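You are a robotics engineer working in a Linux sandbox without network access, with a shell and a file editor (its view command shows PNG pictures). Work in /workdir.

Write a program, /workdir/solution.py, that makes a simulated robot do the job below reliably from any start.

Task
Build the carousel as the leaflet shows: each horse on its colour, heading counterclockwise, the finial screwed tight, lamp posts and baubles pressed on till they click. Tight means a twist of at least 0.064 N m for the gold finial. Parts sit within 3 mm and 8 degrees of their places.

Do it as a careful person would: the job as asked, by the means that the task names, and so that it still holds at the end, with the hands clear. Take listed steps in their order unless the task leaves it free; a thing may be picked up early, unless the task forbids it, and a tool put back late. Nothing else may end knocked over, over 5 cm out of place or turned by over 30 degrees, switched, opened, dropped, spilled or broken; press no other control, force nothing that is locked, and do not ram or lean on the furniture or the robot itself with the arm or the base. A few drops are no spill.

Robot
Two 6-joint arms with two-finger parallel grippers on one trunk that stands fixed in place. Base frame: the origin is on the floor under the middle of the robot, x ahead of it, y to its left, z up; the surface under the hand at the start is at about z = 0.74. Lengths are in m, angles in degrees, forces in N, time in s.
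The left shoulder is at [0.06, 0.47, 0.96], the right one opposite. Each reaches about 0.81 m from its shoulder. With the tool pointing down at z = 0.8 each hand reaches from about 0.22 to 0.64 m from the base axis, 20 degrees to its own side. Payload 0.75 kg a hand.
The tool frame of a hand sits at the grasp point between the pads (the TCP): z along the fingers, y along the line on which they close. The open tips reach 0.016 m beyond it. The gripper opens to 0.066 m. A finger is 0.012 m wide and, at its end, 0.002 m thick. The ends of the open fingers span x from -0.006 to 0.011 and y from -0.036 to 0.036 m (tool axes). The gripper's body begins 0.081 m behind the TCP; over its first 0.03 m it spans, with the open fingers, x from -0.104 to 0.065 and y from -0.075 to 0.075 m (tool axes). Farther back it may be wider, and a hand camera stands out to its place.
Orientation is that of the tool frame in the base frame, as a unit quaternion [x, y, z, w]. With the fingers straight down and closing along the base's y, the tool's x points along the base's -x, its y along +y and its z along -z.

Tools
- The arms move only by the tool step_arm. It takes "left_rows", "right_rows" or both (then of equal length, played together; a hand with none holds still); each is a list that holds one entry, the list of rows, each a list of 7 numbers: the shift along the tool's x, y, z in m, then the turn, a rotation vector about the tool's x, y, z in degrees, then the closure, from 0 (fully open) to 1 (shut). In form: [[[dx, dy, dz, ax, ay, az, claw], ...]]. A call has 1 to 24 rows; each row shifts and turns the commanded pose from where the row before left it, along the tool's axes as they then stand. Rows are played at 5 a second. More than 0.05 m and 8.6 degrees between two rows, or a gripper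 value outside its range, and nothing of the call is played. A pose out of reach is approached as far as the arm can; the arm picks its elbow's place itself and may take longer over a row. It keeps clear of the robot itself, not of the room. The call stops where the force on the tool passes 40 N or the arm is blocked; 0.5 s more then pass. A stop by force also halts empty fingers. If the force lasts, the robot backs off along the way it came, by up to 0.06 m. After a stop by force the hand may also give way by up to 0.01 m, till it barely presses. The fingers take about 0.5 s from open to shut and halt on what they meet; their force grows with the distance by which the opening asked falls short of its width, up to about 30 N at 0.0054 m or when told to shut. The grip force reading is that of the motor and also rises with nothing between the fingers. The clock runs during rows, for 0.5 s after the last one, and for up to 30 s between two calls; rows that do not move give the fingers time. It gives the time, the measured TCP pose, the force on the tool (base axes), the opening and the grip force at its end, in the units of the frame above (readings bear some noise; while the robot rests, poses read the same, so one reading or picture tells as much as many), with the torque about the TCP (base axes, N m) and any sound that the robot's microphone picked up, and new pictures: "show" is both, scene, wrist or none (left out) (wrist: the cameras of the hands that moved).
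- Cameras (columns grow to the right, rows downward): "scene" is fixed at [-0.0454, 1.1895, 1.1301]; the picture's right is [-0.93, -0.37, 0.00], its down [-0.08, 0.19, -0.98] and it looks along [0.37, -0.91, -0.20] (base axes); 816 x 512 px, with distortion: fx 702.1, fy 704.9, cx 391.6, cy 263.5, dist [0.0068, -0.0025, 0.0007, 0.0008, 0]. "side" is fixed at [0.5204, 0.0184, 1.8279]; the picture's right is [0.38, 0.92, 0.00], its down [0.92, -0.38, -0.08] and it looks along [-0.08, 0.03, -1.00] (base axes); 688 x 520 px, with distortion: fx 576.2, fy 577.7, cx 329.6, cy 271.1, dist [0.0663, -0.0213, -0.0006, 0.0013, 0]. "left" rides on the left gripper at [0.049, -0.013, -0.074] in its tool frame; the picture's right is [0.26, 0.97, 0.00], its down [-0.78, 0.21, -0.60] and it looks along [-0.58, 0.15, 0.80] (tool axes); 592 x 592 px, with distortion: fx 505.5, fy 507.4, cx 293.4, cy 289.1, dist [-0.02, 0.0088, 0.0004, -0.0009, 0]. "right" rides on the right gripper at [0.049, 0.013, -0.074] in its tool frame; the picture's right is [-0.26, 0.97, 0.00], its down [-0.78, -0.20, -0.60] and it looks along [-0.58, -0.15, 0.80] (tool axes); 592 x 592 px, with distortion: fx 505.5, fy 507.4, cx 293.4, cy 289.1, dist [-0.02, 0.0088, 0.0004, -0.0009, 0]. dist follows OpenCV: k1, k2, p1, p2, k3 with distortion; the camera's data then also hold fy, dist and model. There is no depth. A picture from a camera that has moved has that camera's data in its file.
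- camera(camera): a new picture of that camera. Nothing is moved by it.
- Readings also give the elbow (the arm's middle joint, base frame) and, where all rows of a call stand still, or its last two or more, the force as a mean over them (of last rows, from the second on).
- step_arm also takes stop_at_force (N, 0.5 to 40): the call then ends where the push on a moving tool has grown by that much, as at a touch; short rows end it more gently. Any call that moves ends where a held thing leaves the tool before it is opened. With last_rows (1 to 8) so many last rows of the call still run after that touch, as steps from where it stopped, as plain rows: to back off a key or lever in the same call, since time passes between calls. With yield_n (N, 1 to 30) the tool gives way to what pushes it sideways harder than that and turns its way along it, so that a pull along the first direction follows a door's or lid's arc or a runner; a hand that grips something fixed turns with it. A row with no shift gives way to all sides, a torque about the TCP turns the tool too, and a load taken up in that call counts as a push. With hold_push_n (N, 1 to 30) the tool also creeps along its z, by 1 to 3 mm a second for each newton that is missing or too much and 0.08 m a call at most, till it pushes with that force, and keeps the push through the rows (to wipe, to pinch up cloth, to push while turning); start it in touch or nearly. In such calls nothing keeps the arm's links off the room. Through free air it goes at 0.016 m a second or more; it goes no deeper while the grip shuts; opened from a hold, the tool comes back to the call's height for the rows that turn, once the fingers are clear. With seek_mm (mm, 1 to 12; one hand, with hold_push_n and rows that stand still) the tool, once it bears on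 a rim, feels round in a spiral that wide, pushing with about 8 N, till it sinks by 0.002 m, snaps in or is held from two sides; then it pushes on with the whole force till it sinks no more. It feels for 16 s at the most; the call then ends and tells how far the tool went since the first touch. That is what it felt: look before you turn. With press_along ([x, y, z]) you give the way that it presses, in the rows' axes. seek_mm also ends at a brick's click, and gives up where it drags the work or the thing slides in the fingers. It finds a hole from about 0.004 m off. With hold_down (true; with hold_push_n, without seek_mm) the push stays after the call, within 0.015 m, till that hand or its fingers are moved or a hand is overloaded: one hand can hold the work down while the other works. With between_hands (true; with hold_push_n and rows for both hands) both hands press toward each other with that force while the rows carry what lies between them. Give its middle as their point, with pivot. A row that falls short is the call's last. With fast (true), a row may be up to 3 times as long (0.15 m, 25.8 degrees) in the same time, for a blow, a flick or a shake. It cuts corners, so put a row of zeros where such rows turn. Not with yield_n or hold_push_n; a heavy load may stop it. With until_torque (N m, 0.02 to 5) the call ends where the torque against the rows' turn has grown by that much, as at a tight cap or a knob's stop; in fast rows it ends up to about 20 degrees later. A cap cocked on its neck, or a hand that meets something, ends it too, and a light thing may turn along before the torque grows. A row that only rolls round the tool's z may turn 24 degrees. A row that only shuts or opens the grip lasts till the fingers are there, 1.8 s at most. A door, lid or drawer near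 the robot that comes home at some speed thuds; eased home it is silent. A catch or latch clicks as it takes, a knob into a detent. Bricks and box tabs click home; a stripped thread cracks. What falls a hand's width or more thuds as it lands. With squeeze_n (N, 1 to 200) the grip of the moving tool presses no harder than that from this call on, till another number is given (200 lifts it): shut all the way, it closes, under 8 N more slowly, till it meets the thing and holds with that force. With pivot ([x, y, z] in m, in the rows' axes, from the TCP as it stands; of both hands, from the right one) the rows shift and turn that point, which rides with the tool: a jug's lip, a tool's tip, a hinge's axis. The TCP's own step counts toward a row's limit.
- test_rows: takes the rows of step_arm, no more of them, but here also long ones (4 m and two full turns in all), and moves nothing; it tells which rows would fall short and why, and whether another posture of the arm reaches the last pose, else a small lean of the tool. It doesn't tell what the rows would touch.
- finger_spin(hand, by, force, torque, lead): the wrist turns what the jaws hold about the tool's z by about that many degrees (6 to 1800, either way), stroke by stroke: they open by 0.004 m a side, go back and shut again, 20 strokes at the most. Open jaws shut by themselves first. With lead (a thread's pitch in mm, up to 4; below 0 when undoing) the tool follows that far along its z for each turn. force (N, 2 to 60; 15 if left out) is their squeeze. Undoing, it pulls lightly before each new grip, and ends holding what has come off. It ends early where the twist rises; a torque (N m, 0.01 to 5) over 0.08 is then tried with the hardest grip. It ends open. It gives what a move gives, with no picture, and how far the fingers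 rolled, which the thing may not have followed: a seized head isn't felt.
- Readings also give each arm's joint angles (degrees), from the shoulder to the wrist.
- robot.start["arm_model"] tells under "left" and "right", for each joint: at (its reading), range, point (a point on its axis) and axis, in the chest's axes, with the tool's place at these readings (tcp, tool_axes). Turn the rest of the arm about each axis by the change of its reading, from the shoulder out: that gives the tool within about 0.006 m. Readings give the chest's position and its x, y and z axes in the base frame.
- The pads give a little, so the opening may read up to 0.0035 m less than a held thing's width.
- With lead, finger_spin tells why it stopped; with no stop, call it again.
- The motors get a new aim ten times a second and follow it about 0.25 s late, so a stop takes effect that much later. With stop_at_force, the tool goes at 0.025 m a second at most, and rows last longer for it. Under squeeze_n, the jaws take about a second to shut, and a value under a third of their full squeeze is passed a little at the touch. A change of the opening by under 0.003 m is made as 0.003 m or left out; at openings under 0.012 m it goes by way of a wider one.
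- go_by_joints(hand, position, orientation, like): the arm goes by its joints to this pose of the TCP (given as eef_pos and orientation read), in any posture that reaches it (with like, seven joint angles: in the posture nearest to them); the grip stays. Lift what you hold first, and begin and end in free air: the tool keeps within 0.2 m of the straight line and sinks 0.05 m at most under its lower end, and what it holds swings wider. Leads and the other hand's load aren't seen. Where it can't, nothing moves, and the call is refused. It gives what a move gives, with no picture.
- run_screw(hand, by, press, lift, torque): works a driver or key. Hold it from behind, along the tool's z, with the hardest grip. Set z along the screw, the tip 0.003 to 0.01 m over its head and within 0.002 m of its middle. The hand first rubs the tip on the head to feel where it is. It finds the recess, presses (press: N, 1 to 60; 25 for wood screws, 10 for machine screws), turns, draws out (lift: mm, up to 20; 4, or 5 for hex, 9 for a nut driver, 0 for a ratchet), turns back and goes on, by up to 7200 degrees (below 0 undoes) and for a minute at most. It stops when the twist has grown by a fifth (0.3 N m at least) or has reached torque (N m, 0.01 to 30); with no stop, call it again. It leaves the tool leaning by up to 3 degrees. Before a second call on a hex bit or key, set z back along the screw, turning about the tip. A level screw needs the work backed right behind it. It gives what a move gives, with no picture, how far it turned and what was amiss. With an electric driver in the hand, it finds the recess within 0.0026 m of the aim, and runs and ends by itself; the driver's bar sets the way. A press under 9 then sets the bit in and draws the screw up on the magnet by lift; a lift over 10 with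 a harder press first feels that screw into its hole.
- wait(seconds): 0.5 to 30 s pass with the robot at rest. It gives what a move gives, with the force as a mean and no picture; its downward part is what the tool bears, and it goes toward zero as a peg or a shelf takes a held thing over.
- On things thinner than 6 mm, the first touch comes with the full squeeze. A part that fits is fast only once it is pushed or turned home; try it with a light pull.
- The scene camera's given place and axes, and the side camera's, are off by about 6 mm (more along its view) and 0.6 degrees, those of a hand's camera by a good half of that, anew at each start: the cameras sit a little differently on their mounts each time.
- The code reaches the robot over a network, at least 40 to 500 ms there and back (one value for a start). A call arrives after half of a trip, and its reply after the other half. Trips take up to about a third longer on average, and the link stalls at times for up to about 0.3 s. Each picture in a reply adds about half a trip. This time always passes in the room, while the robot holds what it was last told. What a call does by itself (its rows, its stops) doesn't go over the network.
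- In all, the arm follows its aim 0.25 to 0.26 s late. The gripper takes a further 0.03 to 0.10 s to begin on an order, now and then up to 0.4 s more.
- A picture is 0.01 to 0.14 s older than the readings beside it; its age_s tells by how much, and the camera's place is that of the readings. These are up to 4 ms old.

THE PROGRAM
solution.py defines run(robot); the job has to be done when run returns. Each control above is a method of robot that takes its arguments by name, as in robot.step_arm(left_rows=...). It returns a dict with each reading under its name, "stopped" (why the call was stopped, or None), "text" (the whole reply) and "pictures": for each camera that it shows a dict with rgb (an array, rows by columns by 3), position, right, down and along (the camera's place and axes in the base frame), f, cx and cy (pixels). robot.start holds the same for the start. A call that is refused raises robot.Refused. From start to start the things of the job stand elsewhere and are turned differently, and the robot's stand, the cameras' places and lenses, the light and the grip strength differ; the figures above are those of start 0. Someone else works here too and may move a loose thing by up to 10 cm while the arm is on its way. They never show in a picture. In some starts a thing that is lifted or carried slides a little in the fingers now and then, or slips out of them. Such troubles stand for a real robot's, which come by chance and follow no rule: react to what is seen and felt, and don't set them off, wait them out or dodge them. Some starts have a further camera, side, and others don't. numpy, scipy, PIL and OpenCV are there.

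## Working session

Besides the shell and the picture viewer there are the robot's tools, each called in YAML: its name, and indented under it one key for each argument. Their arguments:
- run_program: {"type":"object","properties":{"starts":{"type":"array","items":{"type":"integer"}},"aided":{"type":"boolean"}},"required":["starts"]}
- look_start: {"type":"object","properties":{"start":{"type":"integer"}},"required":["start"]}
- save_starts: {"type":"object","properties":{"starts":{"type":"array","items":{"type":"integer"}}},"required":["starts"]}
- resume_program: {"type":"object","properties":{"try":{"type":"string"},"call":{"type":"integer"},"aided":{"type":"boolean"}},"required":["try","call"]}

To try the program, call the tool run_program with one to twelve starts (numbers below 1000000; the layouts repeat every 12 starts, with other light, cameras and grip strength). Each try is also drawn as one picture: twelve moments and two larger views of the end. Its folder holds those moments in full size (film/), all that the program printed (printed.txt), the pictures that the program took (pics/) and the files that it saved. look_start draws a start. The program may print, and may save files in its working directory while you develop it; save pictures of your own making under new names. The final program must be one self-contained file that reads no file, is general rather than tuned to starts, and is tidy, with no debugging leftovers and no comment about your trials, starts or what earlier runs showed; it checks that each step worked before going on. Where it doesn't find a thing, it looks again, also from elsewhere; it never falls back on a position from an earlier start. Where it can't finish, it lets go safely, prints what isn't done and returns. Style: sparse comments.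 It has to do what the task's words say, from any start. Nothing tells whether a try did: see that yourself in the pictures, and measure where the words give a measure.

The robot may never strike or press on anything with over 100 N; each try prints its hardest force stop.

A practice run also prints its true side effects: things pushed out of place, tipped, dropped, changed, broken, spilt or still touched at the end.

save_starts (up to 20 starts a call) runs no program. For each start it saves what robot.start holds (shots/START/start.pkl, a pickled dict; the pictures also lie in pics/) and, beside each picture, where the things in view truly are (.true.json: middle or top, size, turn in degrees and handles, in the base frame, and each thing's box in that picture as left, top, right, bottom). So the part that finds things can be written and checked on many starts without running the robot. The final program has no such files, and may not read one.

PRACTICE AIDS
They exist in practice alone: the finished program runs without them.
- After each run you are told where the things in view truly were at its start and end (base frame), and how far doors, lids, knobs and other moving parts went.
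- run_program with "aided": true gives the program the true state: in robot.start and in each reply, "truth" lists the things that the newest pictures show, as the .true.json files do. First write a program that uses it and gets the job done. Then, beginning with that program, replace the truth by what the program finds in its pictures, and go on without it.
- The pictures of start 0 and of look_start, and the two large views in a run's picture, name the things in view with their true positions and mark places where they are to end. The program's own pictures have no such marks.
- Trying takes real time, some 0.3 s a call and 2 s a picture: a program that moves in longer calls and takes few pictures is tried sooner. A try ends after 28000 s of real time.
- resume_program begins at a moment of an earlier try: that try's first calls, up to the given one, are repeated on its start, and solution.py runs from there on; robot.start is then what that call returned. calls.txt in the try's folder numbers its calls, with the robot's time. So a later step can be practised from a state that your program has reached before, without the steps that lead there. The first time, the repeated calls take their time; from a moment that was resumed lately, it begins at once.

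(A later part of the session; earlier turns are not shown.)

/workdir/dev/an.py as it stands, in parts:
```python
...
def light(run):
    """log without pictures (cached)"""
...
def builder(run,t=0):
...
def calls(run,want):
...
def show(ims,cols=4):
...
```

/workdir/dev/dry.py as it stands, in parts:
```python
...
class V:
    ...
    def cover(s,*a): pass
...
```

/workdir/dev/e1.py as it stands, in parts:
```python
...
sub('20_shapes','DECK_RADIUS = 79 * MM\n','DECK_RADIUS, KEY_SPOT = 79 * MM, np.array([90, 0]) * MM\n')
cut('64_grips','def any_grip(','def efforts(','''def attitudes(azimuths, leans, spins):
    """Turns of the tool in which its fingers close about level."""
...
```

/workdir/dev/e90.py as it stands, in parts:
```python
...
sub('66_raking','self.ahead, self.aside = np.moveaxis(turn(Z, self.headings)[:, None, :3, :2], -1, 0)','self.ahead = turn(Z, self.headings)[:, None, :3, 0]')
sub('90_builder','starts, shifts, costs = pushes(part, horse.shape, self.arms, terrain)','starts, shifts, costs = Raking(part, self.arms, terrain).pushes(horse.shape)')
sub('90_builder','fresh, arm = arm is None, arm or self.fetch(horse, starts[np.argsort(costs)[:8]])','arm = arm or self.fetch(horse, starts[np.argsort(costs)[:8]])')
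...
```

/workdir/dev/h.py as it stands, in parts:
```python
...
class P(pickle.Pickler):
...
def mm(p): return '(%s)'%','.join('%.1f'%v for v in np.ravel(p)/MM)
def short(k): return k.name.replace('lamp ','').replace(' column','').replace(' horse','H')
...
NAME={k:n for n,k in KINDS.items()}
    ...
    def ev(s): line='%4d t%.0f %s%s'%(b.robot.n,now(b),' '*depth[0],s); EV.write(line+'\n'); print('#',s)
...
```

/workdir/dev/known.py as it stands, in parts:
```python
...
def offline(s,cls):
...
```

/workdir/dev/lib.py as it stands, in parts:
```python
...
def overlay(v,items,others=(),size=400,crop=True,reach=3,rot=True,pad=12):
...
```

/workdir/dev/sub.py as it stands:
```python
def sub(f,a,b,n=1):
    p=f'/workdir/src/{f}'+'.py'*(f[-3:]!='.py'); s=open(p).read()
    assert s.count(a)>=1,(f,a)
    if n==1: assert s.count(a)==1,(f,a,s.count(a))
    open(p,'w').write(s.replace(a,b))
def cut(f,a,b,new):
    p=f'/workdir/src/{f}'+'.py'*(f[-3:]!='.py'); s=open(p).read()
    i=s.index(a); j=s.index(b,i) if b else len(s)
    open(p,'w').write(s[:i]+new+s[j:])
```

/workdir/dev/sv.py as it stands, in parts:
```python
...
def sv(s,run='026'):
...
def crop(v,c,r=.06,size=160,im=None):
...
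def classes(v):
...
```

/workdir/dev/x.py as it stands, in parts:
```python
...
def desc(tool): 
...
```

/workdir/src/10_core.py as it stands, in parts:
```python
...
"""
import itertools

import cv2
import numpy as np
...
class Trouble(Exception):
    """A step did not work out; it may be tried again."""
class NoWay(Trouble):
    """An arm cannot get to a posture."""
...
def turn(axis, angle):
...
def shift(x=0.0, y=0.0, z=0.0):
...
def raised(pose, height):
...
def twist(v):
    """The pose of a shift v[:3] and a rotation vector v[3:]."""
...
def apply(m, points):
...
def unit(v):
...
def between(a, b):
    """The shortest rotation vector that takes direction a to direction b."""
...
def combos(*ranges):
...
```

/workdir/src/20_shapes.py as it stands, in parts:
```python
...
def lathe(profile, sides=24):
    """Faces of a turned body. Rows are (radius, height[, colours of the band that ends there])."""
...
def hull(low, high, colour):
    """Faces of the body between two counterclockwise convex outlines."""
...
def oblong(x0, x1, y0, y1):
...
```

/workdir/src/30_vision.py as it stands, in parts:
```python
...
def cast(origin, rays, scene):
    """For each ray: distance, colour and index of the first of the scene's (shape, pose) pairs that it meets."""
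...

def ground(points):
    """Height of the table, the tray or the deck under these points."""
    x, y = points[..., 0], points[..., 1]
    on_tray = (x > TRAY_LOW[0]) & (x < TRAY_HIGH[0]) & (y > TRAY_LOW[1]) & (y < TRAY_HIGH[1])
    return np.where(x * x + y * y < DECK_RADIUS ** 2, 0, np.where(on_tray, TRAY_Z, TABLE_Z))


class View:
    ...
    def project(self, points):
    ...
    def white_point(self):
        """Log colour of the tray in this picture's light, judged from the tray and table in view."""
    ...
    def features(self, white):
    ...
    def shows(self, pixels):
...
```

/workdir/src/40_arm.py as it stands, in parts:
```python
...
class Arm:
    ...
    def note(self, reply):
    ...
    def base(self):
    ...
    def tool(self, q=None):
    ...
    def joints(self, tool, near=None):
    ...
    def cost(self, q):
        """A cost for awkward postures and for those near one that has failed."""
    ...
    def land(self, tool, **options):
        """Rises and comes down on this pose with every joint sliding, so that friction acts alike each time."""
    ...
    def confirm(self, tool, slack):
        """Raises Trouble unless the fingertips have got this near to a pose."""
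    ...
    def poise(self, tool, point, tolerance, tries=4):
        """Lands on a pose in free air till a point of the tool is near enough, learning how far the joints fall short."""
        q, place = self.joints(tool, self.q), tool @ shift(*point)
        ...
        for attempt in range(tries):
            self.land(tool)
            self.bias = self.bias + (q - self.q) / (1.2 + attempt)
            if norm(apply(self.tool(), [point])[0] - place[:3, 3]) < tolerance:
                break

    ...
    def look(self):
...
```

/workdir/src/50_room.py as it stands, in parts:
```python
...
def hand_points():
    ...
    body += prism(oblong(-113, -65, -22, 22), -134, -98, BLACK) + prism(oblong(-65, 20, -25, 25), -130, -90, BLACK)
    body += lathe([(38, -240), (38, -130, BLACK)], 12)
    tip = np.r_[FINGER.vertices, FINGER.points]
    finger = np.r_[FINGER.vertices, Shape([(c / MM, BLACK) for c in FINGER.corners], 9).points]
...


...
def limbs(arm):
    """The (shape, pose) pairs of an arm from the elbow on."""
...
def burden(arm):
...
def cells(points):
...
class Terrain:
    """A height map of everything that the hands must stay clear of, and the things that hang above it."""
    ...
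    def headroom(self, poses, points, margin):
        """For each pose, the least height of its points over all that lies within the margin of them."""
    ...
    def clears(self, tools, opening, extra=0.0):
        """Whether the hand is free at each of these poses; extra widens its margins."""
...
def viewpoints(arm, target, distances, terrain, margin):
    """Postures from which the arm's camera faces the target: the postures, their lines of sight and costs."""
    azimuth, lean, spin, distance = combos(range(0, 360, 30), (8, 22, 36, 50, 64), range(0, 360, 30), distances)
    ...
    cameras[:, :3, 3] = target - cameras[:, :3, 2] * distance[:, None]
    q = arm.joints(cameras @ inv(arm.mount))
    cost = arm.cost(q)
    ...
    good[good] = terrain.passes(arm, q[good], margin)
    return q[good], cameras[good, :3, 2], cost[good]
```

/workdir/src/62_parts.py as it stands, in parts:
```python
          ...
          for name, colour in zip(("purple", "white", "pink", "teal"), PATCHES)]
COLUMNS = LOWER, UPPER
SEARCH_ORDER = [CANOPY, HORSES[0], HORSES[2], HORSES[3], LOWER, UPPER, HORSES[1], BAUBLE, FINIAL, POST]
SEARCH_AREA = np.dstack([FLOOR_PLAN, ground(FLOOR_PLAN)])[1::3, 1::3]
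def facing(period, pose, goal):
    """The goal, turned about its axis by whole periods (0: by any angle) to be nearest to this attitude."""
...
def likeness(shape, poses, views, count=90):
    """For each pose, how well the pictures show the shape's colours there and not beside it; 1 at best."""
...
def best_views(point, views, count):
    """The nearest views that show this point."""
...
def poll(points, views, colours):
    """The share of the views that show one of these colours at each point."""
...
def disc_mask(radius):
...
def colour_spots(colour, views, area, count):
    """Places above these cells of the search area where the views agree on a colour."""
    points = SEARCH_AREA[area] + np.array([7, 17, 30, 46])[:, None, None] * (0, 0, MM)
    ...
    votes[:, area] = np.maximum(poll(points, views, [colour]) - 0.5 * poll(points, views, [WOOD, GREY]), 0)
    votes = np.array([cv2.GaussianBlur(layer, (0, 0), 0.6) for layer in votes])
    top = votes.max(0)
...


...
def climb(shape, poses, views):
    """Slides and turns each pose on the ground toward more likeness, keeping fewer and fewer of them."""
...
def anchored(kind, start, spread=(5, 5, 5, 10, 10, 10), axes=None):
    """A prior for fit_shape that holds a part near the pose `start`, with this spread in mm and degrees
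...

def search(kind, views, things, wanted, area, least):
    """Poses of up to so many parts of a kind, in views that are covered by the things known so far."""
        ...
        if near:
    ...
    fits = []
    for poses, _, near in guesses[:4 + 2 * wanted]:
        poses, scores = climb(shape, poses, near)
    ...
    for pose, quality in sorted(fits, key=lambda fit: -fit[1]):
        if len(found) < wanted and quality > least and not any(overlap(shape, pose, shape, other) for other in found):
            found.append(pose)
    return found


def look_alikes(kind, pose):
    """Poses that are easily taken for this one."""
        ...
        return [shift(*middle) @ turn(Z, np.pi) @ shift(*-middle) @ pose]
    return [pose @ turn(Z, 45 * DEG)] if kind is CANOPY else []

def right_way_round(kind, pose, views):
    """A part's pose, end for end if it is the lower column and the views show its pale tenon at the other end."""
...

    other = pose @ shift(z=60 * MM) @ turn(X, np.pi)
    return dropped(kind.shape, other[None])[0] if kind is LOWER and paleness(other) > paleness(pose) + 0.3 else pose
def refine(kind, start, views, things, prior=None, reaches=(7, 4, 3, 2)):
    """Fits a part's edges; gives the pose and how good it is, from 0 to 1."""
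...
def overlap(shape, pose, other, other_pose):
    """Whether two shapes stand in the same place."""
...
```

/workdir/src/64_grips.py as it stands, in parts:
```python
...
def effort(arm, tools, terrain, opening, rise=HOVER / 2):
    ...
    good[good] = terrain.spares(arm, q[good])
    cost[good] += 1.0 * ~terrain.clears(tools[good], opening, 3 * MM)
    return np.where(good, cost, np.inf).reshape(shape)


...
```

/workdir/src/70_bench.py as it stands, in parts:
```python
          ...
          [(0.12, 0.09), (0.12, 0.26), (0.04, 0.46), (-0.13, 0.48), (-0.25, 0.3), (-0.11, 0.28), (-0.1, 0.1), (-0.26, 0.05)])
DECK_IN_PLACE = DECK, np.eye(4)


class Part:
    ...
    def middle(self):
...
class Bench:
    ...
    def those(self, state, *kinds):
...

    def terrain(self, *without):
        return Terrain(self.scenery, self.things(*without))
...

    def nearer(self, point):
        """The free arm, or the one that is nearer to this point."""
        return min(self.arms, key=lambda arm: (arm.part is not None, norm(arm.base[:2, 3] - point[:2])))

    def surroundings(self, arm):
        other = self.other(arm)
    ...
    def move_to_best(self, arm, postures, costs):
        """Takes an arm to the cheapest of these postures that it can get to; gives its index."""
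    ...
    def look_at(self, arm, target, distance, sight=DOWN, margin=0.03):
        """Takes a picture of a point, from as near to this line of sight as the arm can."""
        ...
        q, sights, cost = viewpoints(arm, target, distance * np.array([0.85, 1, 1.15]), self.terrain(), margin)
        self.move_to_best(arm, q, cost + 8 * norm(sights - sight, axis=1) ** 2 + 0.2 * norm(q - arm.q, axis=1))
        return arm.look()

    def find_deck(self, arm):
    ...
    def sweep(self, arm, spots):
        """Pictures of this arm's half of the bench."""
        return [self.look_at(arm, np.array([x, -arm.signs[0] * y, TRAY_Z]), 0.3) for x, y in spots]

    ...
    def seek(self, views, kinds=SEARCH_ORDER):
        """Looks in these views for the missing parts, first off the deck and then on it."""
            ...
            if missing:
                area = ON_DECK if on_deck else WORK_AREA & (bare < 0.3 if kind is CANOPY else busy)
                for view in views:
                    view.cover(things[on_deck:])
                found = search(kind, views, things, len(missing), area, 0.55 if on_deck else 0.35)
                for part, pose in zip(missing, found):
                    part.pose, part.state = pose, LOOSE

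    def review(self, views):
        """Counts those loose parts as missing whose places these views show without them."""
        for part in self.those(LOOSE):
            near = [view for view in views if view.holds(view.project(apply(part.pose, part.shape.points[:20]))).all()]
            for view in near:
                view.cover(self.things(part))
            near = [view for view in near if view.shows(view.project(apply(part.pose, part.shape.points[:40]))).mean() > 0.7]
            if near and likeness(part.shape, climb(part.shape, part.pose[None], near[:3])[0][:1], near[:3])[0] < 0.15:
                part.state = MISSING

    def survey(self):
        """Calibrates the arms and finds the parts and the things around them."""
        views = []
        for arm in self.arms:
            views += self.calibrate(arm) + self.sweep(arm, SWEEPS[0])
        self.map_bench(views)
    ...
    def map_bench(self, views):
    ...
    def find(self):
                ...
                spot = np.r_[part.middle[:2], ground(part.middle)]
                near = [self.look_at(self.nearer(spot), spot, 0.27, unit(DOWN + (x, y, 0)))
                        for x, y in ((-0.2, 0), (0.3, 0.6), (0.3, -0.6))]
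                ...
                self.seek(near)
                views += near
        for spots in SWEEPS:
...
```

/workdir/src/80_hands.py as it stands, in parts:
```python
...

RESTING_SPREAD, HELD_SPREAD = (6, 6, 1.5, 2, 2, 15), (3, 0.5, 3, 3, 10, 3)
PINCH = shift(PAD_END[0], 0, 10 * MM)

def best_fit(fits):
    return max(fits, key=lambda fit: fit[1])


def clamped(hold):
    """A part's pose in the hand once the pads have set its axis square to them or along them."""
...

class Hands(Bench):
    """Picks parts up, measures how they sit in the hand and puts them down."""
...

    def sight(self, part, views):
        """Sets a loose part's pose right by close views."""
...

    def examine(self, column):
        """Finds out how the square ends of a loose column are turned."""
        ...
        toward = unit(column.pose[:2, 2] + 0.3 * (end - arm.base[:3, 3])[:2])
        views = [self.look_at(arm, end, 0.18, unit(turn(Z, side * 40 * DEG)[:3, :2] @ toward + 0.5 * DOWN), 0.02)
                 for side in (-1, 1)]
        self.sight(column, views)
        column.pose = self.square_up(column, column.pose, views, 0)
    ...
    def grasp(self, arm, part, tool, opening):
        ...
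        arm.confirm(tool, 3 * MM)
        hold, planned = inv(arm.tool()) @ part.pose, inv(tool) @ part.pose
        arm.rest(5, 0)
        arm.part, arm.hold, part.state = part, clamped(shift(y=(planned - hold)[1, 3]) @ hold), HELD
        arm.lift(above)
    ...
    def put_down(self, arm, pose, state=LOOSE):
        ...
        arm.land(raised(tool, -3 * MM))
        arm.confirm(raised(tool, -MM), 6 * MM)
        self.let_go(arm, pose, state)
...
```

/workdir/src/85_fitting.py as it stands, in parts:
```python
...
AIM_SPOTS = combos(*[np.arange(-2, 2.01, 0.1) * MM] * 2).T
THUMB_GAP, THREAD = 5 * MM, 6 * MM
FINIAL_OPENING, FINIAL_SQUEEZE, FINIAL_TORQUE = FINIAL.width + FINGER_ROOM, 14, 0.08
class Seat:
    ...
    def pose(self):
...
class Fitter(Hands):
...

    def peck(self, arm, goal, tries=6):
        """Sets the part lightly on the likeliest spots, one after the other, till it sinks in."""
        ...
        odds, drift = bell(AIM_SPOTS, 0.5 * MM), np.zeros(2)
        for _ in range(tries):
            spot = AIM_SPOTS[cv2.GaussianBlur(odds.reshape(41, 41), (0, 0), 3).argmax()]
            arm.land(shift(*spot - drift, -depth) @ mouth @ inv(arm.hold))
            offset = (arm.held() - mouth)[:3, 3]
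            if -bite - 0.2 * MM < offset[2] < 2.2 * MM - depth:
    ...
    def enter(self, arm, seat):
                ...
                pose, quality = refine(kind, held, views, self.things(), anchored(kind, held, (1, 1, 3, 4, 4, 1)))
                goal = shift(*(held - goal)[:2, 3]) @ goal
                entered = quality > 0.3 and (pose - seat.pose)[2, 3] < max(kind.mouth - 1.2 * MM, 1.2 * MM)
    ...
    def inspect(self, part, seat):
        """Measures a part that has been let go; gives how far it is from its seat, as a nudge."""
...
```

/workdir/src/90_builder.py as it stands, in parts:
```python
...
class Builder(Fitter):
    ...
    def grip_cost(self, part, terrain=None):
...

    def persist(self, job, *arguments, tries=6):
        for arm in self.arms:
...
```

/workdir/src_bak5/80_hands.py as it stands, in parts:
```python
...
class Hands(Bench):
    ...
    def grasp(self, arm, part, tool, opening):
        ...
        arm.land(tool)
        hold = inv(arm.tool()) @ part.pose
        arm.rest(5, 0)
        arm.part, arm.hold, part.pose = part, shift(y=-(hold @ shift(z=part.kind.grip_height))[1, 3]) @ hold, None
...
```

```bash
cd /workdir/dev; cat > t65.py <<'EOF'
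from known import *
b=offline(0,Builder)
for p in b.parts:
    print(p.kind.name,np.round(p.middle/MM),np.round(p.pose[:3,2],2))
p=[p for p in b.parts if p.kind is POST and p.middle[1]<-.16 and p.middle[0]>.12][0]
print(b.grip_cost(p), b.grip_cost(p,Terrain(b.scenery,[DECK_IN_PLACE])), b.grip_cost(p,Terrain(np.float32(ground(FLOOR_PLAN)),[DECK_IN_PLACE])))
print([np.round(a.base[:3,3]/MM) for a in b.arms])
EOF
python3 t65.py
```

```text
finial [-121.   90.  -38.] [-0.2  -0.98  0.07]
lamp post [ 128. -168.  -37.] [ 0.76 -0.52 -0.38]
lamp post [  53. -193.  -31.] [-0.35 -0.94 -0.  ]
lamp post [ 79.  99. -31.] [-0.96 -0.28 -0.  ]
lamp post [  53. -256.  -32.] [-0.84  0.55  0.  ]
lower column [ -51. -432.  -25.] [ 0. -0.  1.]
pink horse [-151. -123.   -6.] [-0. -0.  1.]
bauble [ 47. 295. -31.] [ 0.79 -0.6   0.12]
bauble [102. 243. -27.] [ 0. -0.  1.]
bauble [104. -27. -30.] [0.8  0.59 0.12]
bauble [140.  13. -42.] [-0.    0.99  0.12]
purple horse [   5. -140.   -1.] [ 0. -0.  1.]
canopy [-135.  214.  -19.] [-0.12 -0.    0.99]
teal horse [-138.  -51.   -6.] [ 0. -0.  1.]
upper column [   5. -296.    7.] [0. 0. 1.]
white horse [-212. -239.   -6.] [-0.  0.  1.]
inf inf inf
[array([-460.,  372.,  170.]), array([-459., -568.,  171.])]
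```

```bash
cd /workdir; grep -n -i "STOPPED\|TROUBLE\|put_down" runs/026_start14/ev.txt | cut -c1-200 | head -30; ls runs/026_start14 | head -20; cat dev/pic.py | head -30; cat dev/sh.sh
```

```text
14: 120 t247  put_down (-160.1,47.0,-43.2) tilt90 ()
28: 181 t358  put_down (-39.0,-381.0,-43.2) tilt90 ()
29: 186 t371   STOPPED land/n3 stopped in row 6 (right hand): the force on the tool passed its limit at 40 N (the readings are from after the stop); the commanded pose is now the measured one
30: 186 t371   TROUBLE the right arm was stopped @ set_in fetch put_down land play take_stock
33: 187 t372   put_down (-50.5,-423.9,-43.2) tilt90 ()
39: 206 t408  put_down (-27.5,-423.9,-43.2) tilt90 ()
62: 292 t558   put_down (-39.7,-426.9,-40.7) tilt93 (2,)
107: 485 t926  put_down (-186.0,-21.5,-50.0) tilt0 ()
110: 501 t958   STOPPED lift/n3 stopped in row 3 (left hand): the held thing left the tool; the commanded pose is now the measured one
111: 501 t958   TROUBLE the lower column slipped out of the hand @ set_in fetch grasp lift play take_stock
118: 547 t1032   TROUBLE the lower column is not where it was @ build persist step set_in examine sight
125: 593 t1107   TROUBLE the lower column is not where it was @ build persist step set_in examine sight
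136: 649 t1202  put_down (-224.0,-122.7,-32.8) tilt90 ()
141: 677 t1263  TROUBLE the lower column cannot be brought to its place in this grip @ build persist step set_in enter approach
144: 679 t1265   put_down (-175.5,-14.0,-50.0) tilt0 ()
calls.txt
ck_0218.5.pkl
ck_0331.5.pkl
ck_0388.0.pkl
ck_0476.8.pkl
ck_0537.2.pkl
ck_0635.2.pkl
ck_0700.6.pkl
ck_0764.3.pkl
ck_0826.4.pkl
ck_0889.4.pkl
ck_1015.4.pkl
ck_1091.3.pkl
ck_1165.4.pkl
ck_1282.5.pkl
ck_1369.9.pkl
ck_1441.2.pkl
ck_1507.0.pkl
ck_1888.2.pkl
ck_1943.7.pkl
"""pic.py [-s size] run:call ... -> v/m.png of the wrist pictures of those (Log) calls; suffix o = overlay jpg"""
import sys,cv2,numpy as np,os,pickle
a=sys.argv[1:]; size=400; cols=4
while a[0] in('-s','-c'):
    if a[0]=='-s': size=int(a[1])
    else: cols=int(a[1])
    a=a[2:]
def calls(run,want):
    out={}
    with open(f'/workdir/runs/{run}/log.pkl','rb') as f:
        for n in range(max(want)+1):
            l=pickle.load(f)
            if n in want: out[n]=l
    return out
ims=[]
for spec in a:
    run,ns=spec.split(':'); ns=ns.split(','); L=calls(run,[int(n.rstrip('o')) for n in ns])
    for n in ns:
        if n[-1]=='o': I=cv2.imread(f'/workdir/runs/{run}/o%04d.jpg'%int(n[:-1])); I=[I[:,k:k+360] for k in range(0,I.shape[1],360)]
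        else: I=[p['rgb'][::-1,::-1,::-1] for p in L[int(n)][2]['pictures'].values()]
        for im in I:
            im=cv2.resize(np.ascontiguousarray(im),(size,size),interpolation=cv2.INTER_AREA); cv2.putText(im,run[-7:]+':'+n,(3,14),0,.45,(255,0,0),1); ims.append(im)
cols=min(cols,len(ims))
while len(ims)%cols: ims.append(ims[0]*0)
if os.path.exists('/workdir/v/m.png'): os.remove('/workdir/v/m.png')
cv2.imwrite('/workdir/v/m.png',np.vstack([np.hstack(ims[i:i+cols]) for i in range(0,len(ims),cols)]))
#!/bin/bash
# usage: sh.sh run [from] [to] [extra grep -v]
sed 's/np.float64//g; s/\[ */[/g; s/  */ /g' /workdir/runs/$1/out.txt | awk -v a=${2:-0} -v b=${3:-99999} '{ if ($1+0>0) n=$1+0; if (n>=a && n<=b) print }' | grep -v "/look \|/park \|/watch ${4:+\|$4}" | cut -c1-160
```

```bash
cd /workdir; bash dev/sh.sh 026_start14 178 192; cd dev; cat > t66.py <<'EOF'
from sv import *
b,V,T=sv(14)
for v in V: v.cover([DECK_IN_PLACE])
c=np.array([-.039,-.40,-.05])
near=best_views(c,V,3)
ims=[]
for v in near:
    im=v.rgb.copy()
    for p in ([-.039,-.381,-.043],[-.0505,-.424,-.043]): cv2.circle(im,tuple(np.int32(v.project(np.array([p]))[0])),4,(255,0,0),-1)
    ims.append(cv2.resize(im[::-1,::-1,::-1],(400,400)))
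h=b.scenery[::-1,::-1]; im=cv2.applyColorMap(np.uint8(np.clip((h+.05)*1500,0,255)),cv2.COLORMAP_JET)
ij=cells(c); cv2.circle(im,(h.shape[1]-1-int(ij[1]),h.shape[0]-1-int(ij[0])),4,(255,255,255),-1)
ims.append(cv2.resize(im[100:500,600:1000],(400,400)))
show(ims,4)
EOF
python3 t66.py
```

```text
178 t354 land/n3 r op23.5 g0 F[-10. -10. 4.] tool [70.2 -147.8 -23.1]
179 t355 grasp/n3 r op12.7 g33 F[-12. -11. 3.] tool [70.5 -147.4 -23. ]
180 t357 lift/n3 r op12.7 g33 F[4. 1. -5.] part [73. -145.4 7.2] tilt [49.8 28.3]
181 t358 look/n3 r op12.7 g33 F[5. 5. -4.] part [73.7 -145.8 8.6] tilt [49.8 28.2]
 refine feel_hold/refit_hold lamp post q0.63 [74.6 -145.6 8.1] tilt [49.6 28.7] change [0.9 0.2 -0.5] [-0. 0.1 0.5] [0]
# feel_hold -> op12.7 [true-(-0.5,0.1,0.5) tilt90 yaw-57 vs tilt91 yaw125]
# put_down (-39.0,-381.0,-43.2) tilt90 ()
182 t363 hover/n3 r op12.7 g34 F[-2. -0. -4.] part [-32.6 -462.6 389.3] tilt [-2.3 -54.2]
183 t364 hover/n3 r op12.7 g33 F[2. 2. 1.] part [-38.7 -380.4 -7.6] tilt [0.1 -57.3]
184 t367 land/n3 r op12.7 g33 F[7. 5. 12.] part [-24.8 -374.9 -12.2] tilt [-0.2 -57.3]
185 t369 land/n3 r op12.7 g33 F[10. 8. 26.] part [-25.6 -373.1 -12.9] tilt [0.1 -57.3]
186 t371 land/n3 r op12.7 g34 F[6. 4. 2.] part [-28. -372.6 -7. ] tilt [-3.5 -57.2] STOP stopped in row 6 (right hand): the force on the tool passed its limit a
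# STOPPED land/n3 stopped in row 6 (right hand): the force on the tool passed its limit at 40 N (the readings are from after the stop); the commanded pose is no
# TROUBLE the right arm was stopped @ set_in fetch put_down land play take_stock
Trouble: the right arm was stopped.
# recover 
187 t372 lift/n3 r op12.7 g33 F[10. 7. -4.] part [-36.6 -376.1 -0.8] tilt [-3.4 -57.2] {'stops so far': '1, the hardest at 40 N'}
# set_aside right
# put_down (-50.5,-423.9,-43.2) tilt90 ()
188 t375 hover/n3 r op12.7 g33 F[7. 3. -3.] part [-73.7 -397.1 10.7] tilt [-48.8 16. ] {'stops so far': '1, the hardest at 40 N'}
189 t377 hover/n3 r op12.7 g33 F[7. 2. -5.] part [-49.8 -423.2 -6.8] tilt [28.7 49.6] {'stops so far': '1, the hardest at 40 N'}
190 t379 land/n3 r op12.7 g33 F[-7. -0. 3.] part [-52.6 -424.2 -38.2] tilt [28.6 49.6] {'stops so far': '1, the hardest at 40 N'}
191 t382 land/n3 r op12.7 g33 F[-7. -0. 2.] part [-50.6 -423.6 -36.7] tilt [28.7 49.6] {'stops so far': '1, the hardest at 40 N'}
192 t384 land/n3 r op12.7 g33 F[-8. -0. 8.] part [-49. -423.8 -42.8] tilt [28.7 49.6] {'stops so far': '1, the hardest at 40 N'}
```

View /workdir/v/m.png

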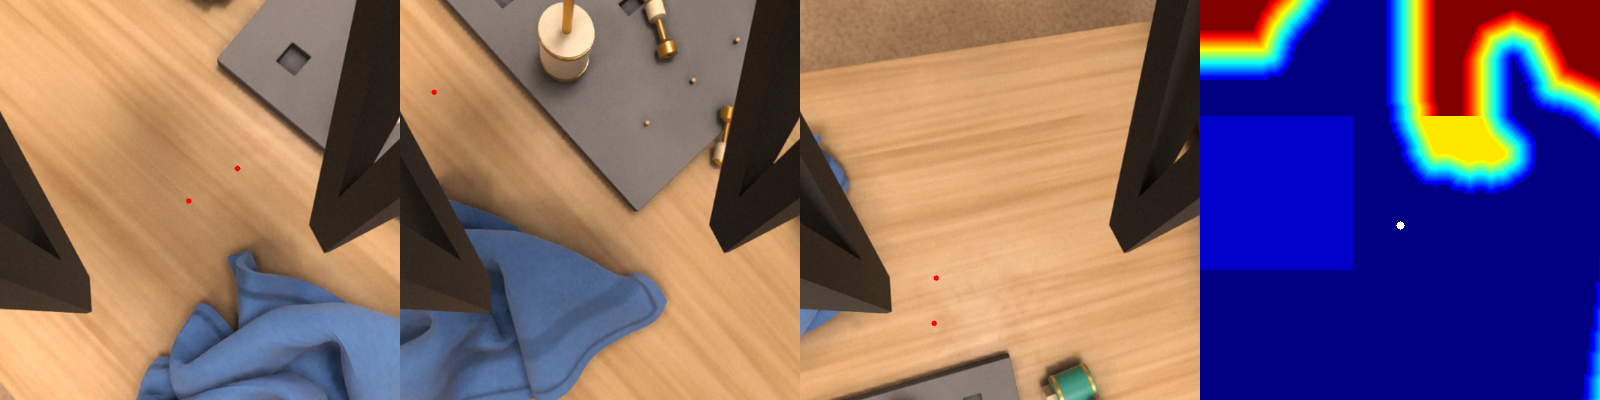

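```bash
cd /workdir/dev; cat > t67.py <<'EOF'
from sv import *
b=builder('026_start14',181) if False else None
import inspect, an
print(inspect.getsource(an.builder)); 
b,V,T=sv(14)
C=calls('026_start14',[183,185]); a=b.arms[1]
for n in (183,185):
    a.note(C[n][2]); print(np.round(a.q/DEG), desc(a.tool()), np.round(a.tool()[:3,3]/MM))
    for sh,po in limbs(a):
        P=apply(po,sh.points); k=P[:,2].argmin(); print('  lowest',np.round(P[k]/MM),'own',np.round(sh.points[k]/MM),'ext',np.round(P.min(0)/MM),np.round(P.max(0)/MM))
print([(t['name'],np.round(t['c']/MM)) for t in T if t['c'][1]<-.2])
EOF
python3 t67.py; ls /workdir/runs/026_start14/film
```

```text
def builder(run,t=0):
    f=[f for f in sorted(glob.glob(f'/workdir/runs/{run}/ck_*')) ]; g=[x for x in f if float(x.split('ck_')[1][:-4])<=t+.5] or f[:1]
    return load_ck(g[-1],L0())

[ 38.  51.  70. -33.  83. -42.] az -90 lean 35 roll 0 camover [ -38. -374.    0.]
  lowest [ -45. -381.  -15.] own [-3.  0. 16.] ext [ -71. -390.  -15.] [ -45. -316.   70.]
  lowest [ -30. -381.  -15.] own [-3. -2. 16.] ext [ -32. -389.  -15.] [  -5. -317.   70.]
  lowest [ -23. -226.   14.] own [-113.  -14.  -98.] ext [-115. -386.   14.] [  39. -205.  214.]
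  lowest [ -35. -261.  118.] own [ 39.  -3. 323.] ext [-269. -437.  118.] [  11. -212.  340.]
[ 38.  52.  68. -33.  80. -41.] az -85 lean 33 roll -3 camover [ -26. -367.   -5.]
  lowest [ -32. -374.  -20.] own [-3.  0. 16.] ext [ -63. -383.  -20.] [ -32. -311.   65.]
  lowest [ -17. -374.  -19.] own [-3. -2. 16.] ext [ -19. -381.  -19.] [   5. -311.   68.]
  lowest [ -11. -219.   15.] own [-113.  -14.  -98.] ext [-107. -382.   15.] [  48. -199.  213.]
  lowest [ -32. -259.  116.] own [ 39.  -3. 323.] ext [-267. -435.  116.] [  14. -210.  336.]
[('pink horse', array([-180., -250.,   -6.])), ('lower column', array([-155., -284.,  -33.])), ('upper column', array([   5., -295.,    7.])), ('lamp post', array([  33., -224.,  -31.])), ('lamp post', array([ 130., -238.,  -37.]))]
00_0s.png
01_54s.png
02_103s.png
03_204s.png
04_321s.png
05_500s.png
06_760s.png
07_940s.png
08_1159s.png
09_1427s.png
10_1754s.png
11_2124s.png
```

```bash
cd /workdir/dev && cat > e91.py <<'EOF'
from sub import *
sub('10_core','import itertools\n','import itertools\nfrom contextlib import suppress\n')
# hand body
sub('50_room','''    body += lathe([(38, -240), (38, -130, BLACK)], 12)
''','''    body += hull(np.c_[oblong(-38, 22, -40, 40), [-135] * 4], np.c_[oblong(-24, 22, -77, 77), [-98] * 4], BLACK)[:4]
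    body += lathe([(38, -240), (38, -130, BLACK)], 12)
''')
sub('64_grips','''    cost[good] += 1.0 * ~terrain.clears(tools[good], opening, 3 * MM)
''','''    cost[good] += 1.0 * ~terrain.clears(tools[good], opening, 3 * MM)
    cost[good] += 0.6 * (terrain.headroom(tools[good], BODY_POINTS, 20 * MM) < 5 * MM)
''')
# gaze
cut('50_room','    """Postures from which the arm\'s camera faces','    q = arm.joints(cameras','''    """Postures from which the arm's camera sees the target past its load: the postures, their lines of sight and costs."""
    azimuth, lean, spin, distance = combos(range(0, 360, 30), (8, 22, 36, 50, 64), range(0, 360, 30), distances)
    cameras = turn(Z, azimuth * DEG) @ turn(Y, np.pi - lean * DEG) @ turn(Z, spin * DEG) @ arm.mount
    sights = cameras[:, :3, :3] @ unit(np.array([-0.33 * arm.signs[0], -0.15, 1] if arm.part else [0, 0, 1]))
    cameras[:, :3, 3] = target - sights * distance[:, None]
''')
sub('50_room','return q[good], cameras[good, :3, 2], cost[good]','return q[good], sights[good], cost[good]')
cut('70_bench','    def nearer(','    def surroundings','''    def nearer(self, point):
        return min(self.arms, key=lambda arm: norm(arm.base[:2, 3] - point[:2]))

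''')
sub('70_bench','''        self.move_to_best(arm, q, cost + 8 * norm(sights - sight, axis=1) ** 2 + 0.2 * norm(q - arm.q, axis=1))
        return arm.look()
''','''        cost += 6 * (cast(target - 5 * MM * DOWN, -sights, self.things(*self.around(target)))[0] < distance)
        self.move_to_best(arm, q, cost + 8 * norm(sights - sight, axis=1) ** 2 + 0.2 * norm(q - arm.q, axis=1))
        view = arm.look()
        view.screens += burden(arm)
        return view

    def look_round(self, arm, shots):
        """Pictures for those of the shots (arguments of look_at) that the arm gets to."""
        views = []
        for shot in shots:
            with suppress(NoWay):
                views.append(self.look_at(arm, *shot))
        if not views:
            raise NoWay(f"the {arm.side} camera cannot be brought there")
        return views
''')
sub('70_bench','''    def terrain(self, *without):''','''    def around(self, point):
        return [part for part in self.those(LOOSE) if norm(part.middle - point) < part.shape.radius + 5 * MM]

    def terrain(self, *without):''')
sub('70_bench','return [self.look_at(arm, np.array([x, -arm.signs[0] * y, TRAY_Z]), 0.3) for x, y in spots]',
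 'return self.look_round(arm, [(np.array([x, -arm.signs[0] * y, TRAY_Z]), 0.3) for x, y in spots])')
cut('70_bench','''                area = ON_DECK if''','''    def review''','''                area = ON_DECK if on_deck else WORK_AREA & (bare < 0.3 if kind is CANOPY else busy)
                for view in views:
                    view.cover(things[on_deck:])
                for part, pose in zip(missing, search(kind, views, things, len(missing), area, on_deck)):
                    part.pose, part.state = pose, LOOSE

    def sight(self, part, views, least=0.4):
        """Sets a part's pose right by close views."""
        kind, things = part.kind, self.things(part)
        for view in views:
            view.cover(not_behind(things, view.pose[:3, 3], apply(part.pose, part.shape.points[:80])))
        near = climb(part.shape, part.pose[None], views)[0][0]
        fits = [refine(kind, start, views, things, anchored(kind, start, RESTING_SPREAD), (12, 7, 4, 3, 2))
                for start in (part.pose, near, *look_alikes(kind, near))]
        pose, quality = best_fit([(fits[0][0], fits[0][1] + 0.04), *fits])
        if quality < least:
            part.state = MISSING
            raise Trouble(f"the {kind.name} is not where it was")
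        part.pose = right_way_round(kind, facing(kind.period * (kind not in COLUMNS), part.pose, pose), views)
        part.state = LOOSE

''')
cut('70_bench','''                near = [self.look_at(self.nearer(spot)''','''                views += near''','''                near = self.look_round(self.nearer(spot), [(spot, 0.25, unit(DOWN + (x, y, 0)))
                                                           for x, y in ((-0.2, 0), (0.3, 0.6), (0.3, -0.6))])
                self.review(near)
                with suppress(Trouble):
                    self.sight(part, near, 0.6)
                self.seek(near)
''')
sub('70_bench','DECK_IN_PLACE = DECK, np.eye(4)\n','DECK_IN_PLACE = DECK, np.eye(4)\nRESTING_SPREAD = 6, 6, 1.5, 2, 2, 15\n')
sub('80_hands','RESTING_SPREAD, HELD_SPREAD = (6, 6, 1.5, 2, 2, 15), (3, 0.5, 3, 3, 10, 3)','HELD_SPREAD = 3, 0.5, 3, 3, 10, 3')
cut('80_hands','def best_fit','class Hands','''def clamped(shape, hold, opening):
    """A part's pose in the hand once the pads have centred it and set its axis square to them or along them."""
    axis, lengthwise = hold[:3, 2], abs(opening + MM - 2 * shape.middle[2]) < 3 * MM
    squaring = twist(np.r_[0, 0, 0, between(axis, axis * ((0, 1, 0) if lengthwise else (1, 0, 1)))])
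    hold = PINCH @ squaring @ inv(PINCH) @ hold
    return shift(y=-apply(hold, [shape.middle])[0, 1]) @ hold


''')
cut('80_hands','    def sight(self','    def examine','')
sub('80_hands','''        views = [self.look_at(arm, end, 0.18, unit(turn(Z, side * 40 * DEG)[:3, :2] @ toward + 0.5 * DOWN), 0.02)
                 for side in (-1, 1)]
''','''        views = self.look_round(arm, [(end, 0.18, unit(turn(Z, side * 40 * DEG)[:3, :2] @ toward + 0.5 * DOWN), 0.02)
                                      for side in (-1, 1)])
''')
sub('80_hands','''        hold, planned = inv(arm.tool()) @ part.pose, inv(tool) @ part.pose
''','''        hold = inv(arm.tool()) @ part.pose
''')
sub('80_hands','clamped(shift(y=(planned - hold)[1, 3]) @ hold)','clamped(part.shape, hold, arm.opening)')
sub('80_hands','arm.confirm(raised(tool, -MM), 6 * MM)','arm.confirm(raised(tool, -MM), 10 * MM)')
sub('40_arm','''            self.land(tool)
            self.bias''','''            self.land(tool)
            self.confirm(tool, 13 * MM)
            self.bias''')
# search
sub('62_parts','''def search(kind, views, things, wanted, area, least):''','''def best_fit(fits):
    return max(fits, key=lambda fit: fit[1])


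def search(kind, views, things, wanted, area, on_deck):''')
sub('62_parts','''        if len(found) < wanted and quality > least and not any(overlap(shape, pose, shape, other) for other in found):
''','''        good = quality > 0.55 and pose[2, 3] > TRAY_Z / 2 if on_deck else quality > 0.35
        if len(found) < wanted and good and not any(overlap(shape, pose, shape, other) for other in found):
''')
sub('62_parts','guesses[:4 + 2 * wanted]','guesses[:5 + 2 * wanted]')
sub('62_parts','''    votes = np.array([cv2.GaussianBlur''','''    if colour == WHITE:
        gold = np.zeros_like(votes[0])
        gold[area] = poll(points, views, [GOLD]).max(0)
        votes *= np.minimum(cv2.dilate(gold, disc_mask(6)) / 0.4, 1)
    votes = np.array([cv2.GaussianBlur''')
sub('62_parts','''    """Places above these cells of the search area where the views agree on a colour."""''','''    """Places above these cells of the search area where the views agree on a colour; white counts only near gold."""''')
sub('62_parts','''    return [pose @ turn(Z, 45 * DEG)] if kind is CANOPY else []''','''    if kind is UPPER and pose[2, 2] < 0.85:
        return [pose @ END_FOR_END]
    return [pose @ turn(Z, 45 * DEG)] if kind is CANOPY else []''')
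sub('62_parts','other = pose @ shift(z=60 * MM) @ turn(X, np.pi)','other = pose @ END_FOR_END')
sub('62_parts','COLUMNS = LOWER, UPPER\n','COLUMNS, END_FOR_END = (LOWER, UPPER), shift(z=60 * MM) @ turn(X, np.pi)\n')
sub('30_vision','''def ground(points):''','''def not_behind(things, eye, points):
    """Those (shape, pose) pairs that are not the background of these points."""
    far, _, which = cast(eye, unit(points - eye), things)
    beyond = np.sign(far - norm(points - eye, axis=1))
    return [thing for index, thing in enumerate(things) if beyond[which == index].sum() < 0.15 * len(points)]


def ground(points):''')
# peck
sub('85_fitting','THUMB_GAP, THREAD','TENON_TURNS = np.array([0, 0, 3, -3, 5.5, -5.5]) * DEG\nTHUMB_GAP, THREAD')
sub('85_fitting','def peck(self, arm, goal, tries=6):','def peck(self, arm, goal):')
sub('85_fitting','''        for _ in range(tries):
            spot''','''        for angle in TENON_TURNS * (arm.part.kind in COLUMNS):
            spot''')
sub('85_fitting','@ mouth @ inv(arm.hold))\n            offset','@ mouth @ turn(Z, angle) @ inv(arm.hold))\n            offset')
sub('85_fitting','goal = shift(*(held - goal)[:2, 3]) @ goal','goal = facing(0, held, shift(*(held - goal)[:2, 3]) @ goal)')
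sub('90_builder','tries=6):','tries=9):')
EOF
python3 e91.py; cat an.py; cat t61.py; cat lib.py
```

```text
from h import *
import glob,re
class L0(Log):
    def __init__(s): s.start={}
def light(run):
    """log without pictures (cached)"""
    f=f'/workdir/runs/{run}/light.pkl'
    import os
    if not os.path.exists(f):
        out=[]
        with open(f'/workdir/runs/{run}/log.pkl','rb') as g:
            while True:
                try: l=pickle.load(g)
                except Exception: break
                if l[2]: l[2]['pictures']={k:None for k in l[2].get('pictures') or {}}
                out.append(l)
        pickle.dump(out,open(f,'wb'))
    return pickle.load(open(f,'rb'))
def builder(run,t=0):
    f=[f for f in sorted(glob.glob(f'/workdir/runs/{run}/ck_*')) ]; g=[x for x in f if float(x.split('ck_')[1][:-4])<=t+.5] or f[:1]
    return load_ck(g[-1],L0())
def calls(run,want):
    out={}
    with open(f'/workdir/runs/{run}/log.pkl','rb') as f:
        for n in range(max(want)+1):
            l=pickle.load(f)
            if n in want: out[n]=l
    return out
def views(run,ns,b=None):
    C=calls(run,ns); b=b or builder(run,C[ns[0]][2]['time_s']); V=[]
    for n in ns:
        r=C[n][2]
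        for a in b.arms: a.note(r)
        a=[a for a in b.arms if a.side in r['pictures']][0]; a.rest=lambda **k:None; v=a.look(); v.truth=[dict(t,c=np.array(t['centre'])-b.O) for t in r.get('truth') or []]; V.append(v)
    return b,V
def show(ims,cols=4):
    import os
    cols=min(cols,len(ims))
    while len(ims)%cols: ims.append(ims[0]*0)
    if os.path.exists('/workdir/v/m.png'): os.remove('/workdir/v/m.png')
    cv2.imwrite('/workdir/v/m.png',np.vstack([np.hstack(ims[i:i+cols]) for i in range(0,len(ims),cols)]))
from sv import *
for s in map(int,sys.argv[1:]):
    b,V,T=sv(s); V=V[:36]; kind=UPPER; shape=kind.shape
    for p in b.parts:
        if p.kind in (UPPER,HORSES[1],BAUBLE,FINIAL,POST): p.state=MISSING
    bare=b.bareness(V); busy=(cv2.dilate(np.uint8(bare<.5),disc_mask(2))>0)&~b.clutter
    for v in V: v.cover(b.things())
    sp=colour_spots(WHITE,V,WORK_AREA&busy,13); t=[t for t in T if t['name']==NAME[kind]][0]; c=t['c']
    print(s,np.round(c/MM),t['tilt'],t['yaw'])
    for spot in sp:
        near=best_views(spot,V,5); poses,sc=guess_poses(kind,spot,near)
        line='%s g%.2f'%(mm(spot),sc)
        if norm((spot-c)[:2])<.04:
            poses,scores=climb(shape,poses,near); line+=' climb%s'%np.round(scores,2)
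            for p in poses:
                pose,q=refine(kind,p,near,b.things()); line+=' | %s ax%s q%.2f'%(mm(apply(pose,[mid(NAME[kind])])[0]-c),np.round(pose[:3,2],1),q)
        print('  ',line)
import glob,sys,pickle,json,time
sys.path.insert(0,'/workdir'); sys.path.insert(0,'/workdir/dev')
from mont import mont
from logr import load
for _f in sorted(glob.glob('/workdir/src/[0-9]*.py')): exec(compile(open(_f).read(),_f,'exec'))
np.set_printoptions(suppress=True,linewidth=200,precision=2)
COLS=[(200,160,100),(120,120,120),(255,200,0),(255,255,255),(150,0,255),(0,200,160),(255,90,150),(0,0,0),(200,200,200),(0,0,255),(60,30,0)]
def labelimg(v): return np.uint8(COLS)[ODDS[:PALE].argmax(0)[v.shades]]
def overlay(v,items,others=(),size=400,crop=True,reach=3,rot=True,pad=12):
    P=[]
    for sh,po in items:
        p,n,c=v.outline(sh,po,others,3)
        if len(p): f,w=v.match(p,n,c,reach); P.append((v.project(p),f,w))
    if not P: return np.zeros((size,size,3),np.uint8)
    uv,f,w=(np.concatenate(a) for a in zip(*P))
    if crop: c=(uv.min(0)+uv.max(0))/2; r=(uv.max(0)-uv.min(0)).max()/2+pad
    else: c=(v.size-1)/2; r=v.size.max()/2
    s=size/2/r*(-1 if rot else 1); A=np.array([[s,0,size/2-s*c[0]],[0,s,size/2-s*c[1]]])
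    im=cv2.warpAffine(v.rgb,A,(size,size),flags=cv2.INTER_CUBIC)[...,::-1].copy()
    for a,b,ww in zip(uv,f,w):
        good=ww>.3 and norm(a-b)<1.2
        cv2.circle(im,tuple(np.round((A@[*a,1])*16).astype(int)),16,(0,255,0) if good else (0,0,255),-1,cv2.LINE_AA,4)
    return im
```

```bash
cd /workdir/dev && cat > t68.py <<'EOF'
"""first-sweep detection on the survey views of run 026"""
from sv import *
for s in map(int,sys.argv[1:]):
    b,V,T=sv(s); V=V[:36]; t0=time.process_time()
    for p in b.parts: p.state,p.pose=MISSING,None
    b.map_bench(V); out=[]
    for p in b.parts:
        if p.state==MISSING: out.append(short(p.kind)+'?'); continue
        c=apply(p.pose,[mid(NAME[p.kind])])[0]; L=[t for t in T if t['name']==NAME[p.kind]]
        if not L: out.append(short(p.kind)+' notruth'); continue
        t=min(L,key=lambda t:norm(t['c']-c)); e=norm(t['c']-c); tilt=np.arccos(np.clip(p.pose[2,2],-1,1))/DEG
        if e>.004 or abs(tilt-t['tilt'])>15: out.append('%s@%s e%.0f tilt%d/%d'%(short(p.kind),mm(c[:2]),e/MM,tilt,t['tilt']))
    print(s,'cpu%.0f'%(time.process_time()-t0),out,flush=True)
EOF
(python3 t68.py 12 13 14 15 16 17 > /tmp/a.txt 2>&1 & python3 t68.py 18 19 20 21 22 23 > /tmp/b.txt 2>&1; wait); cat /tmp/a.txt /tmp/b.txt
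```

```text
12 cpu55 []
13 cpu55 []
14 cpu54 []
15 cpu58 []
16 cpu52 []
17 cpu53 []
18 cpu56 []
19 cpu53 []
20 cpu66 []
21 cpu53 []
22 cpu58 []
23 cpu62 ['upper?']
```

```bash
cd /workdir/dev && python3 t61.py 23; cat > t69.py <<'EOF'
from an import *
import re
L=[l for l in open('/workdir/runs/026_start14/ev.txt') if 'not where' in l]
for l in L:
    n=int(l.split()[0]); ll=light('026_start14'); ns=[k for k in range(n-12,n+1) if ll[k][2] and ll[k][2].get('pictures')][-2:]
    b,V=views('026_start14',ns); p=[p for p in b.parts if p.kind is LOWER][0]
    t=[t for t in V[0].truth if t['name']==NAME[LOWER]]
    print(ns,p.state,mm(p.middle),np.round(p.pose[:3,2],2),[(mm(x['c']),x['tilt'],x['yaw']) for x in t])
    try: b.sight(p,V); print(mm(p.middle),np.round(p.pose[:3,2],2))
    except Trouble as e: print(e)
EOF
python3 t69.py
```

```text
23 [-187.    2.  -33.] 90 -109.0
   (-165.0,-2.0,-20.0) g0.39 climb[0.36 0.35 0.35] | (41.1,-14.0,-0.6) ax[ 0.9 -0.3 -0. ] q0.45 | (41.3,8.1,0.8) ax[ 1.   0.2 -0.1] q0.19 | (18.7,-4.3,34.4) ax[-0. -0.  1.] q0.20
   (91.5,-285.5,-31.0) g0.21
   (91.5,-132.5,-31.0) g0.22
   (55.5,-146.0,-31.0) g0.19
   (1.5,-213.5,8.0) g0.22
   (55.5,-101.0,-31.0) g0.20
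   (186.0,92.5,-43.0) g0.40
   (24.0,-11.0,30.0) g0.37
   (1.5,-240.5,8.0) g0.21
   (-165.0,-258.5,-33.0) g0.05
   (-3.0,20.5,46.0) g0.29
   (42.0,-24.5,17.0) g0.32
   (55.5,-38.0,7.0) g0.22
[544, 547] 0 (-193.7,-73.1,-33.0) [-0.13 -0.99 -0.  ] [('(-194.0,-73.0,-33.0)', 90, -7.0)]
the lower column is not where it was
[590, 593] 0 (-193.8,-73.0,-32.9) [-0.13 -0.99 -0.  ] [('(-194.0,-73.0,-33.0)', 90, -7.0)]
the lower column is not where it was
```

```bash
cd /workdir/dev && cat > t70.py <<'EOF'
from sv import *
ims=[]
for ns in ([544,547],[590,593]):
    b,V=views('026_start14',ns); p=[p for p in b.parts if p.kind is LOWER][0]; things=b.things(p)
    for v in V:
        v.cover(not_behind(things,v.pose[:3,3],apply(p.pose,p.shape.points[:80])))
        ims+=[overlay(v,[(p.shape,p.pose)],things,300,pad=40)]
        print(likeness(p.shape,p.pose[None],[v],300), refine(LOWER,p.pose,[v],things,anchored(LOWER,p.pose,RESTING_SPREAD),(12,7,4,3,2))[1], v.shows(v.project(apply(p.pose,p.shape.points))).mean())
b,V,T=sv(23); V=V[:36]; c=[t for t in T if t['name']==NAME[UPPER]][0]['c']
for v in V: v.cover([DECK_IN_PLACE])
near=best_views(c,V,4)
ims+=[crop(v,c,.08,300)[...,::-1] for v in near]
show(ims,4)
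EOF
python3 t70.py
```

```text
[-0.] 0.0 0.027799227799227798
[0.05] 0.2176585328328475 0.03861003861003861
[-0.] 0.0 0.015444015444015444
[0.07] 0.2434796784899259 0.05250965250965251
```

View /workdir/v/m.png

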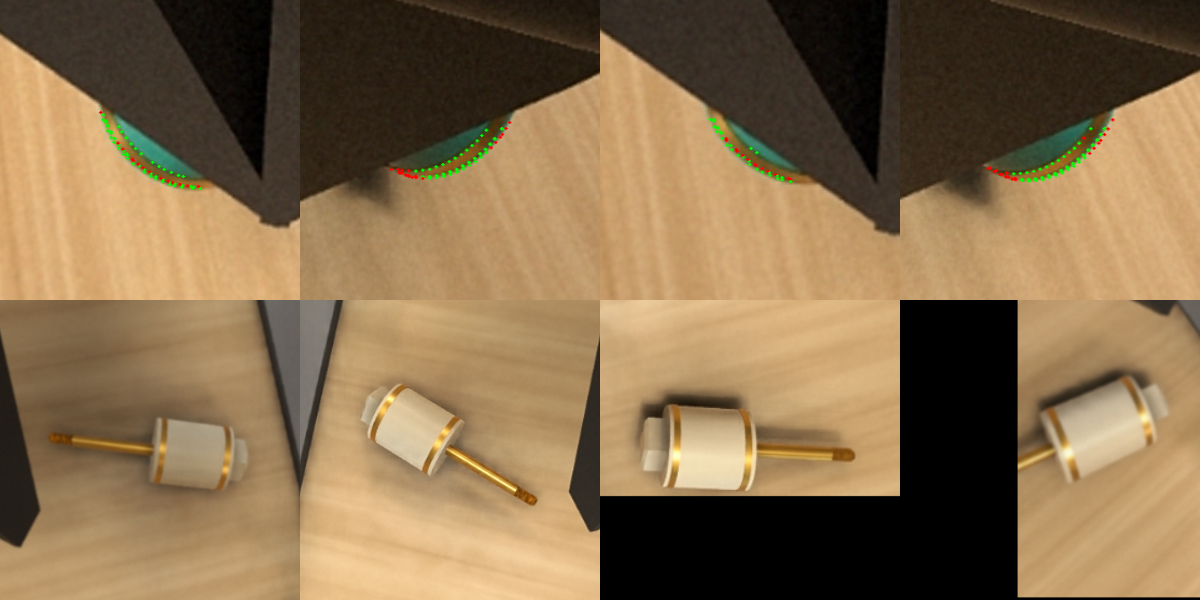

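```bash
cd /workdir/dev && cat > t71.py <<'EOF'
from sv import *
import lib
b,V,T=sv(23); V=V[:36]; c=[t for t in T if t['name']==NAME[UPPER]][0]['c']
for p in b.parts:
    if p.kind in (UPPER,HORSES[1],BAUBLE,FINIAL,POST): p.state=MISSING
U=[p for p in b.parts if p.kind is UPPER][0]; true=U.pose; print(mm(U.middle),mm(c))
for v in V: v.cover(b.things())
near=best_views(c,V,5); print([likeness(U.shape,true[None],[v],300)[0].round(2) for v in near], refine(UPPER,true,near,b.things())[1])
ims=[crop(v,c,.08,200,im=classes(v))[...,::-1] for v in near]
for v in near:
    P=v.project(apply(true,[(0,0,.03)]))[0]; print(np.round(v.features(np.median(v.arm.whites,0))[int(P[1]),int(P[0])],2), np.round(v.features(v.white_point())[int(P[1]),int(P[0])],2))
show(ims,5)
r=lib.refine
def r2(kind,*a,**k):
    p,q=r(kind,*a,**k)
    if norm(p[:2,3]-c[:2])<.09: print('   ',mm(apply(p,[mid(NAME[kind])])[0]-c),np.round(p[:3,2],1),round(q,2))
    return p,q
lib.refine=r2
for i in range(3):
    U.state=MISSING; b.seek(V,[UPPER]); print(U.state)
EOF
python3 t71.py
```

```text
Traceback (most recent call last):
  File "/workdir/dev/t71.py", line 6, in <module>
    U=[p for p in b.parts if p.kind is UPPER][0]; true=U.pose; print(mm(U.middle),mm(c))
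                                                                        ^^^^^^^^
  File "/workdir/src/70_bench.py", line 20, in middle
    return apply(self.pose, [self.shape.middle])[0]
           ~~~~~^^^^^^^^^^^^^^^^^^^^^^^^^^^^^^^^
  File "/workdir/src/10_core.py", line 87, in apply
    return np.asarray(points) @ np.swapaxes(m[..., :3, :3], -1, -2) + m[..., None, :3, 3]
                                            ~^^^^^^^^^^^^^
TypeError: 'NoneType' object is not subscriptable
```

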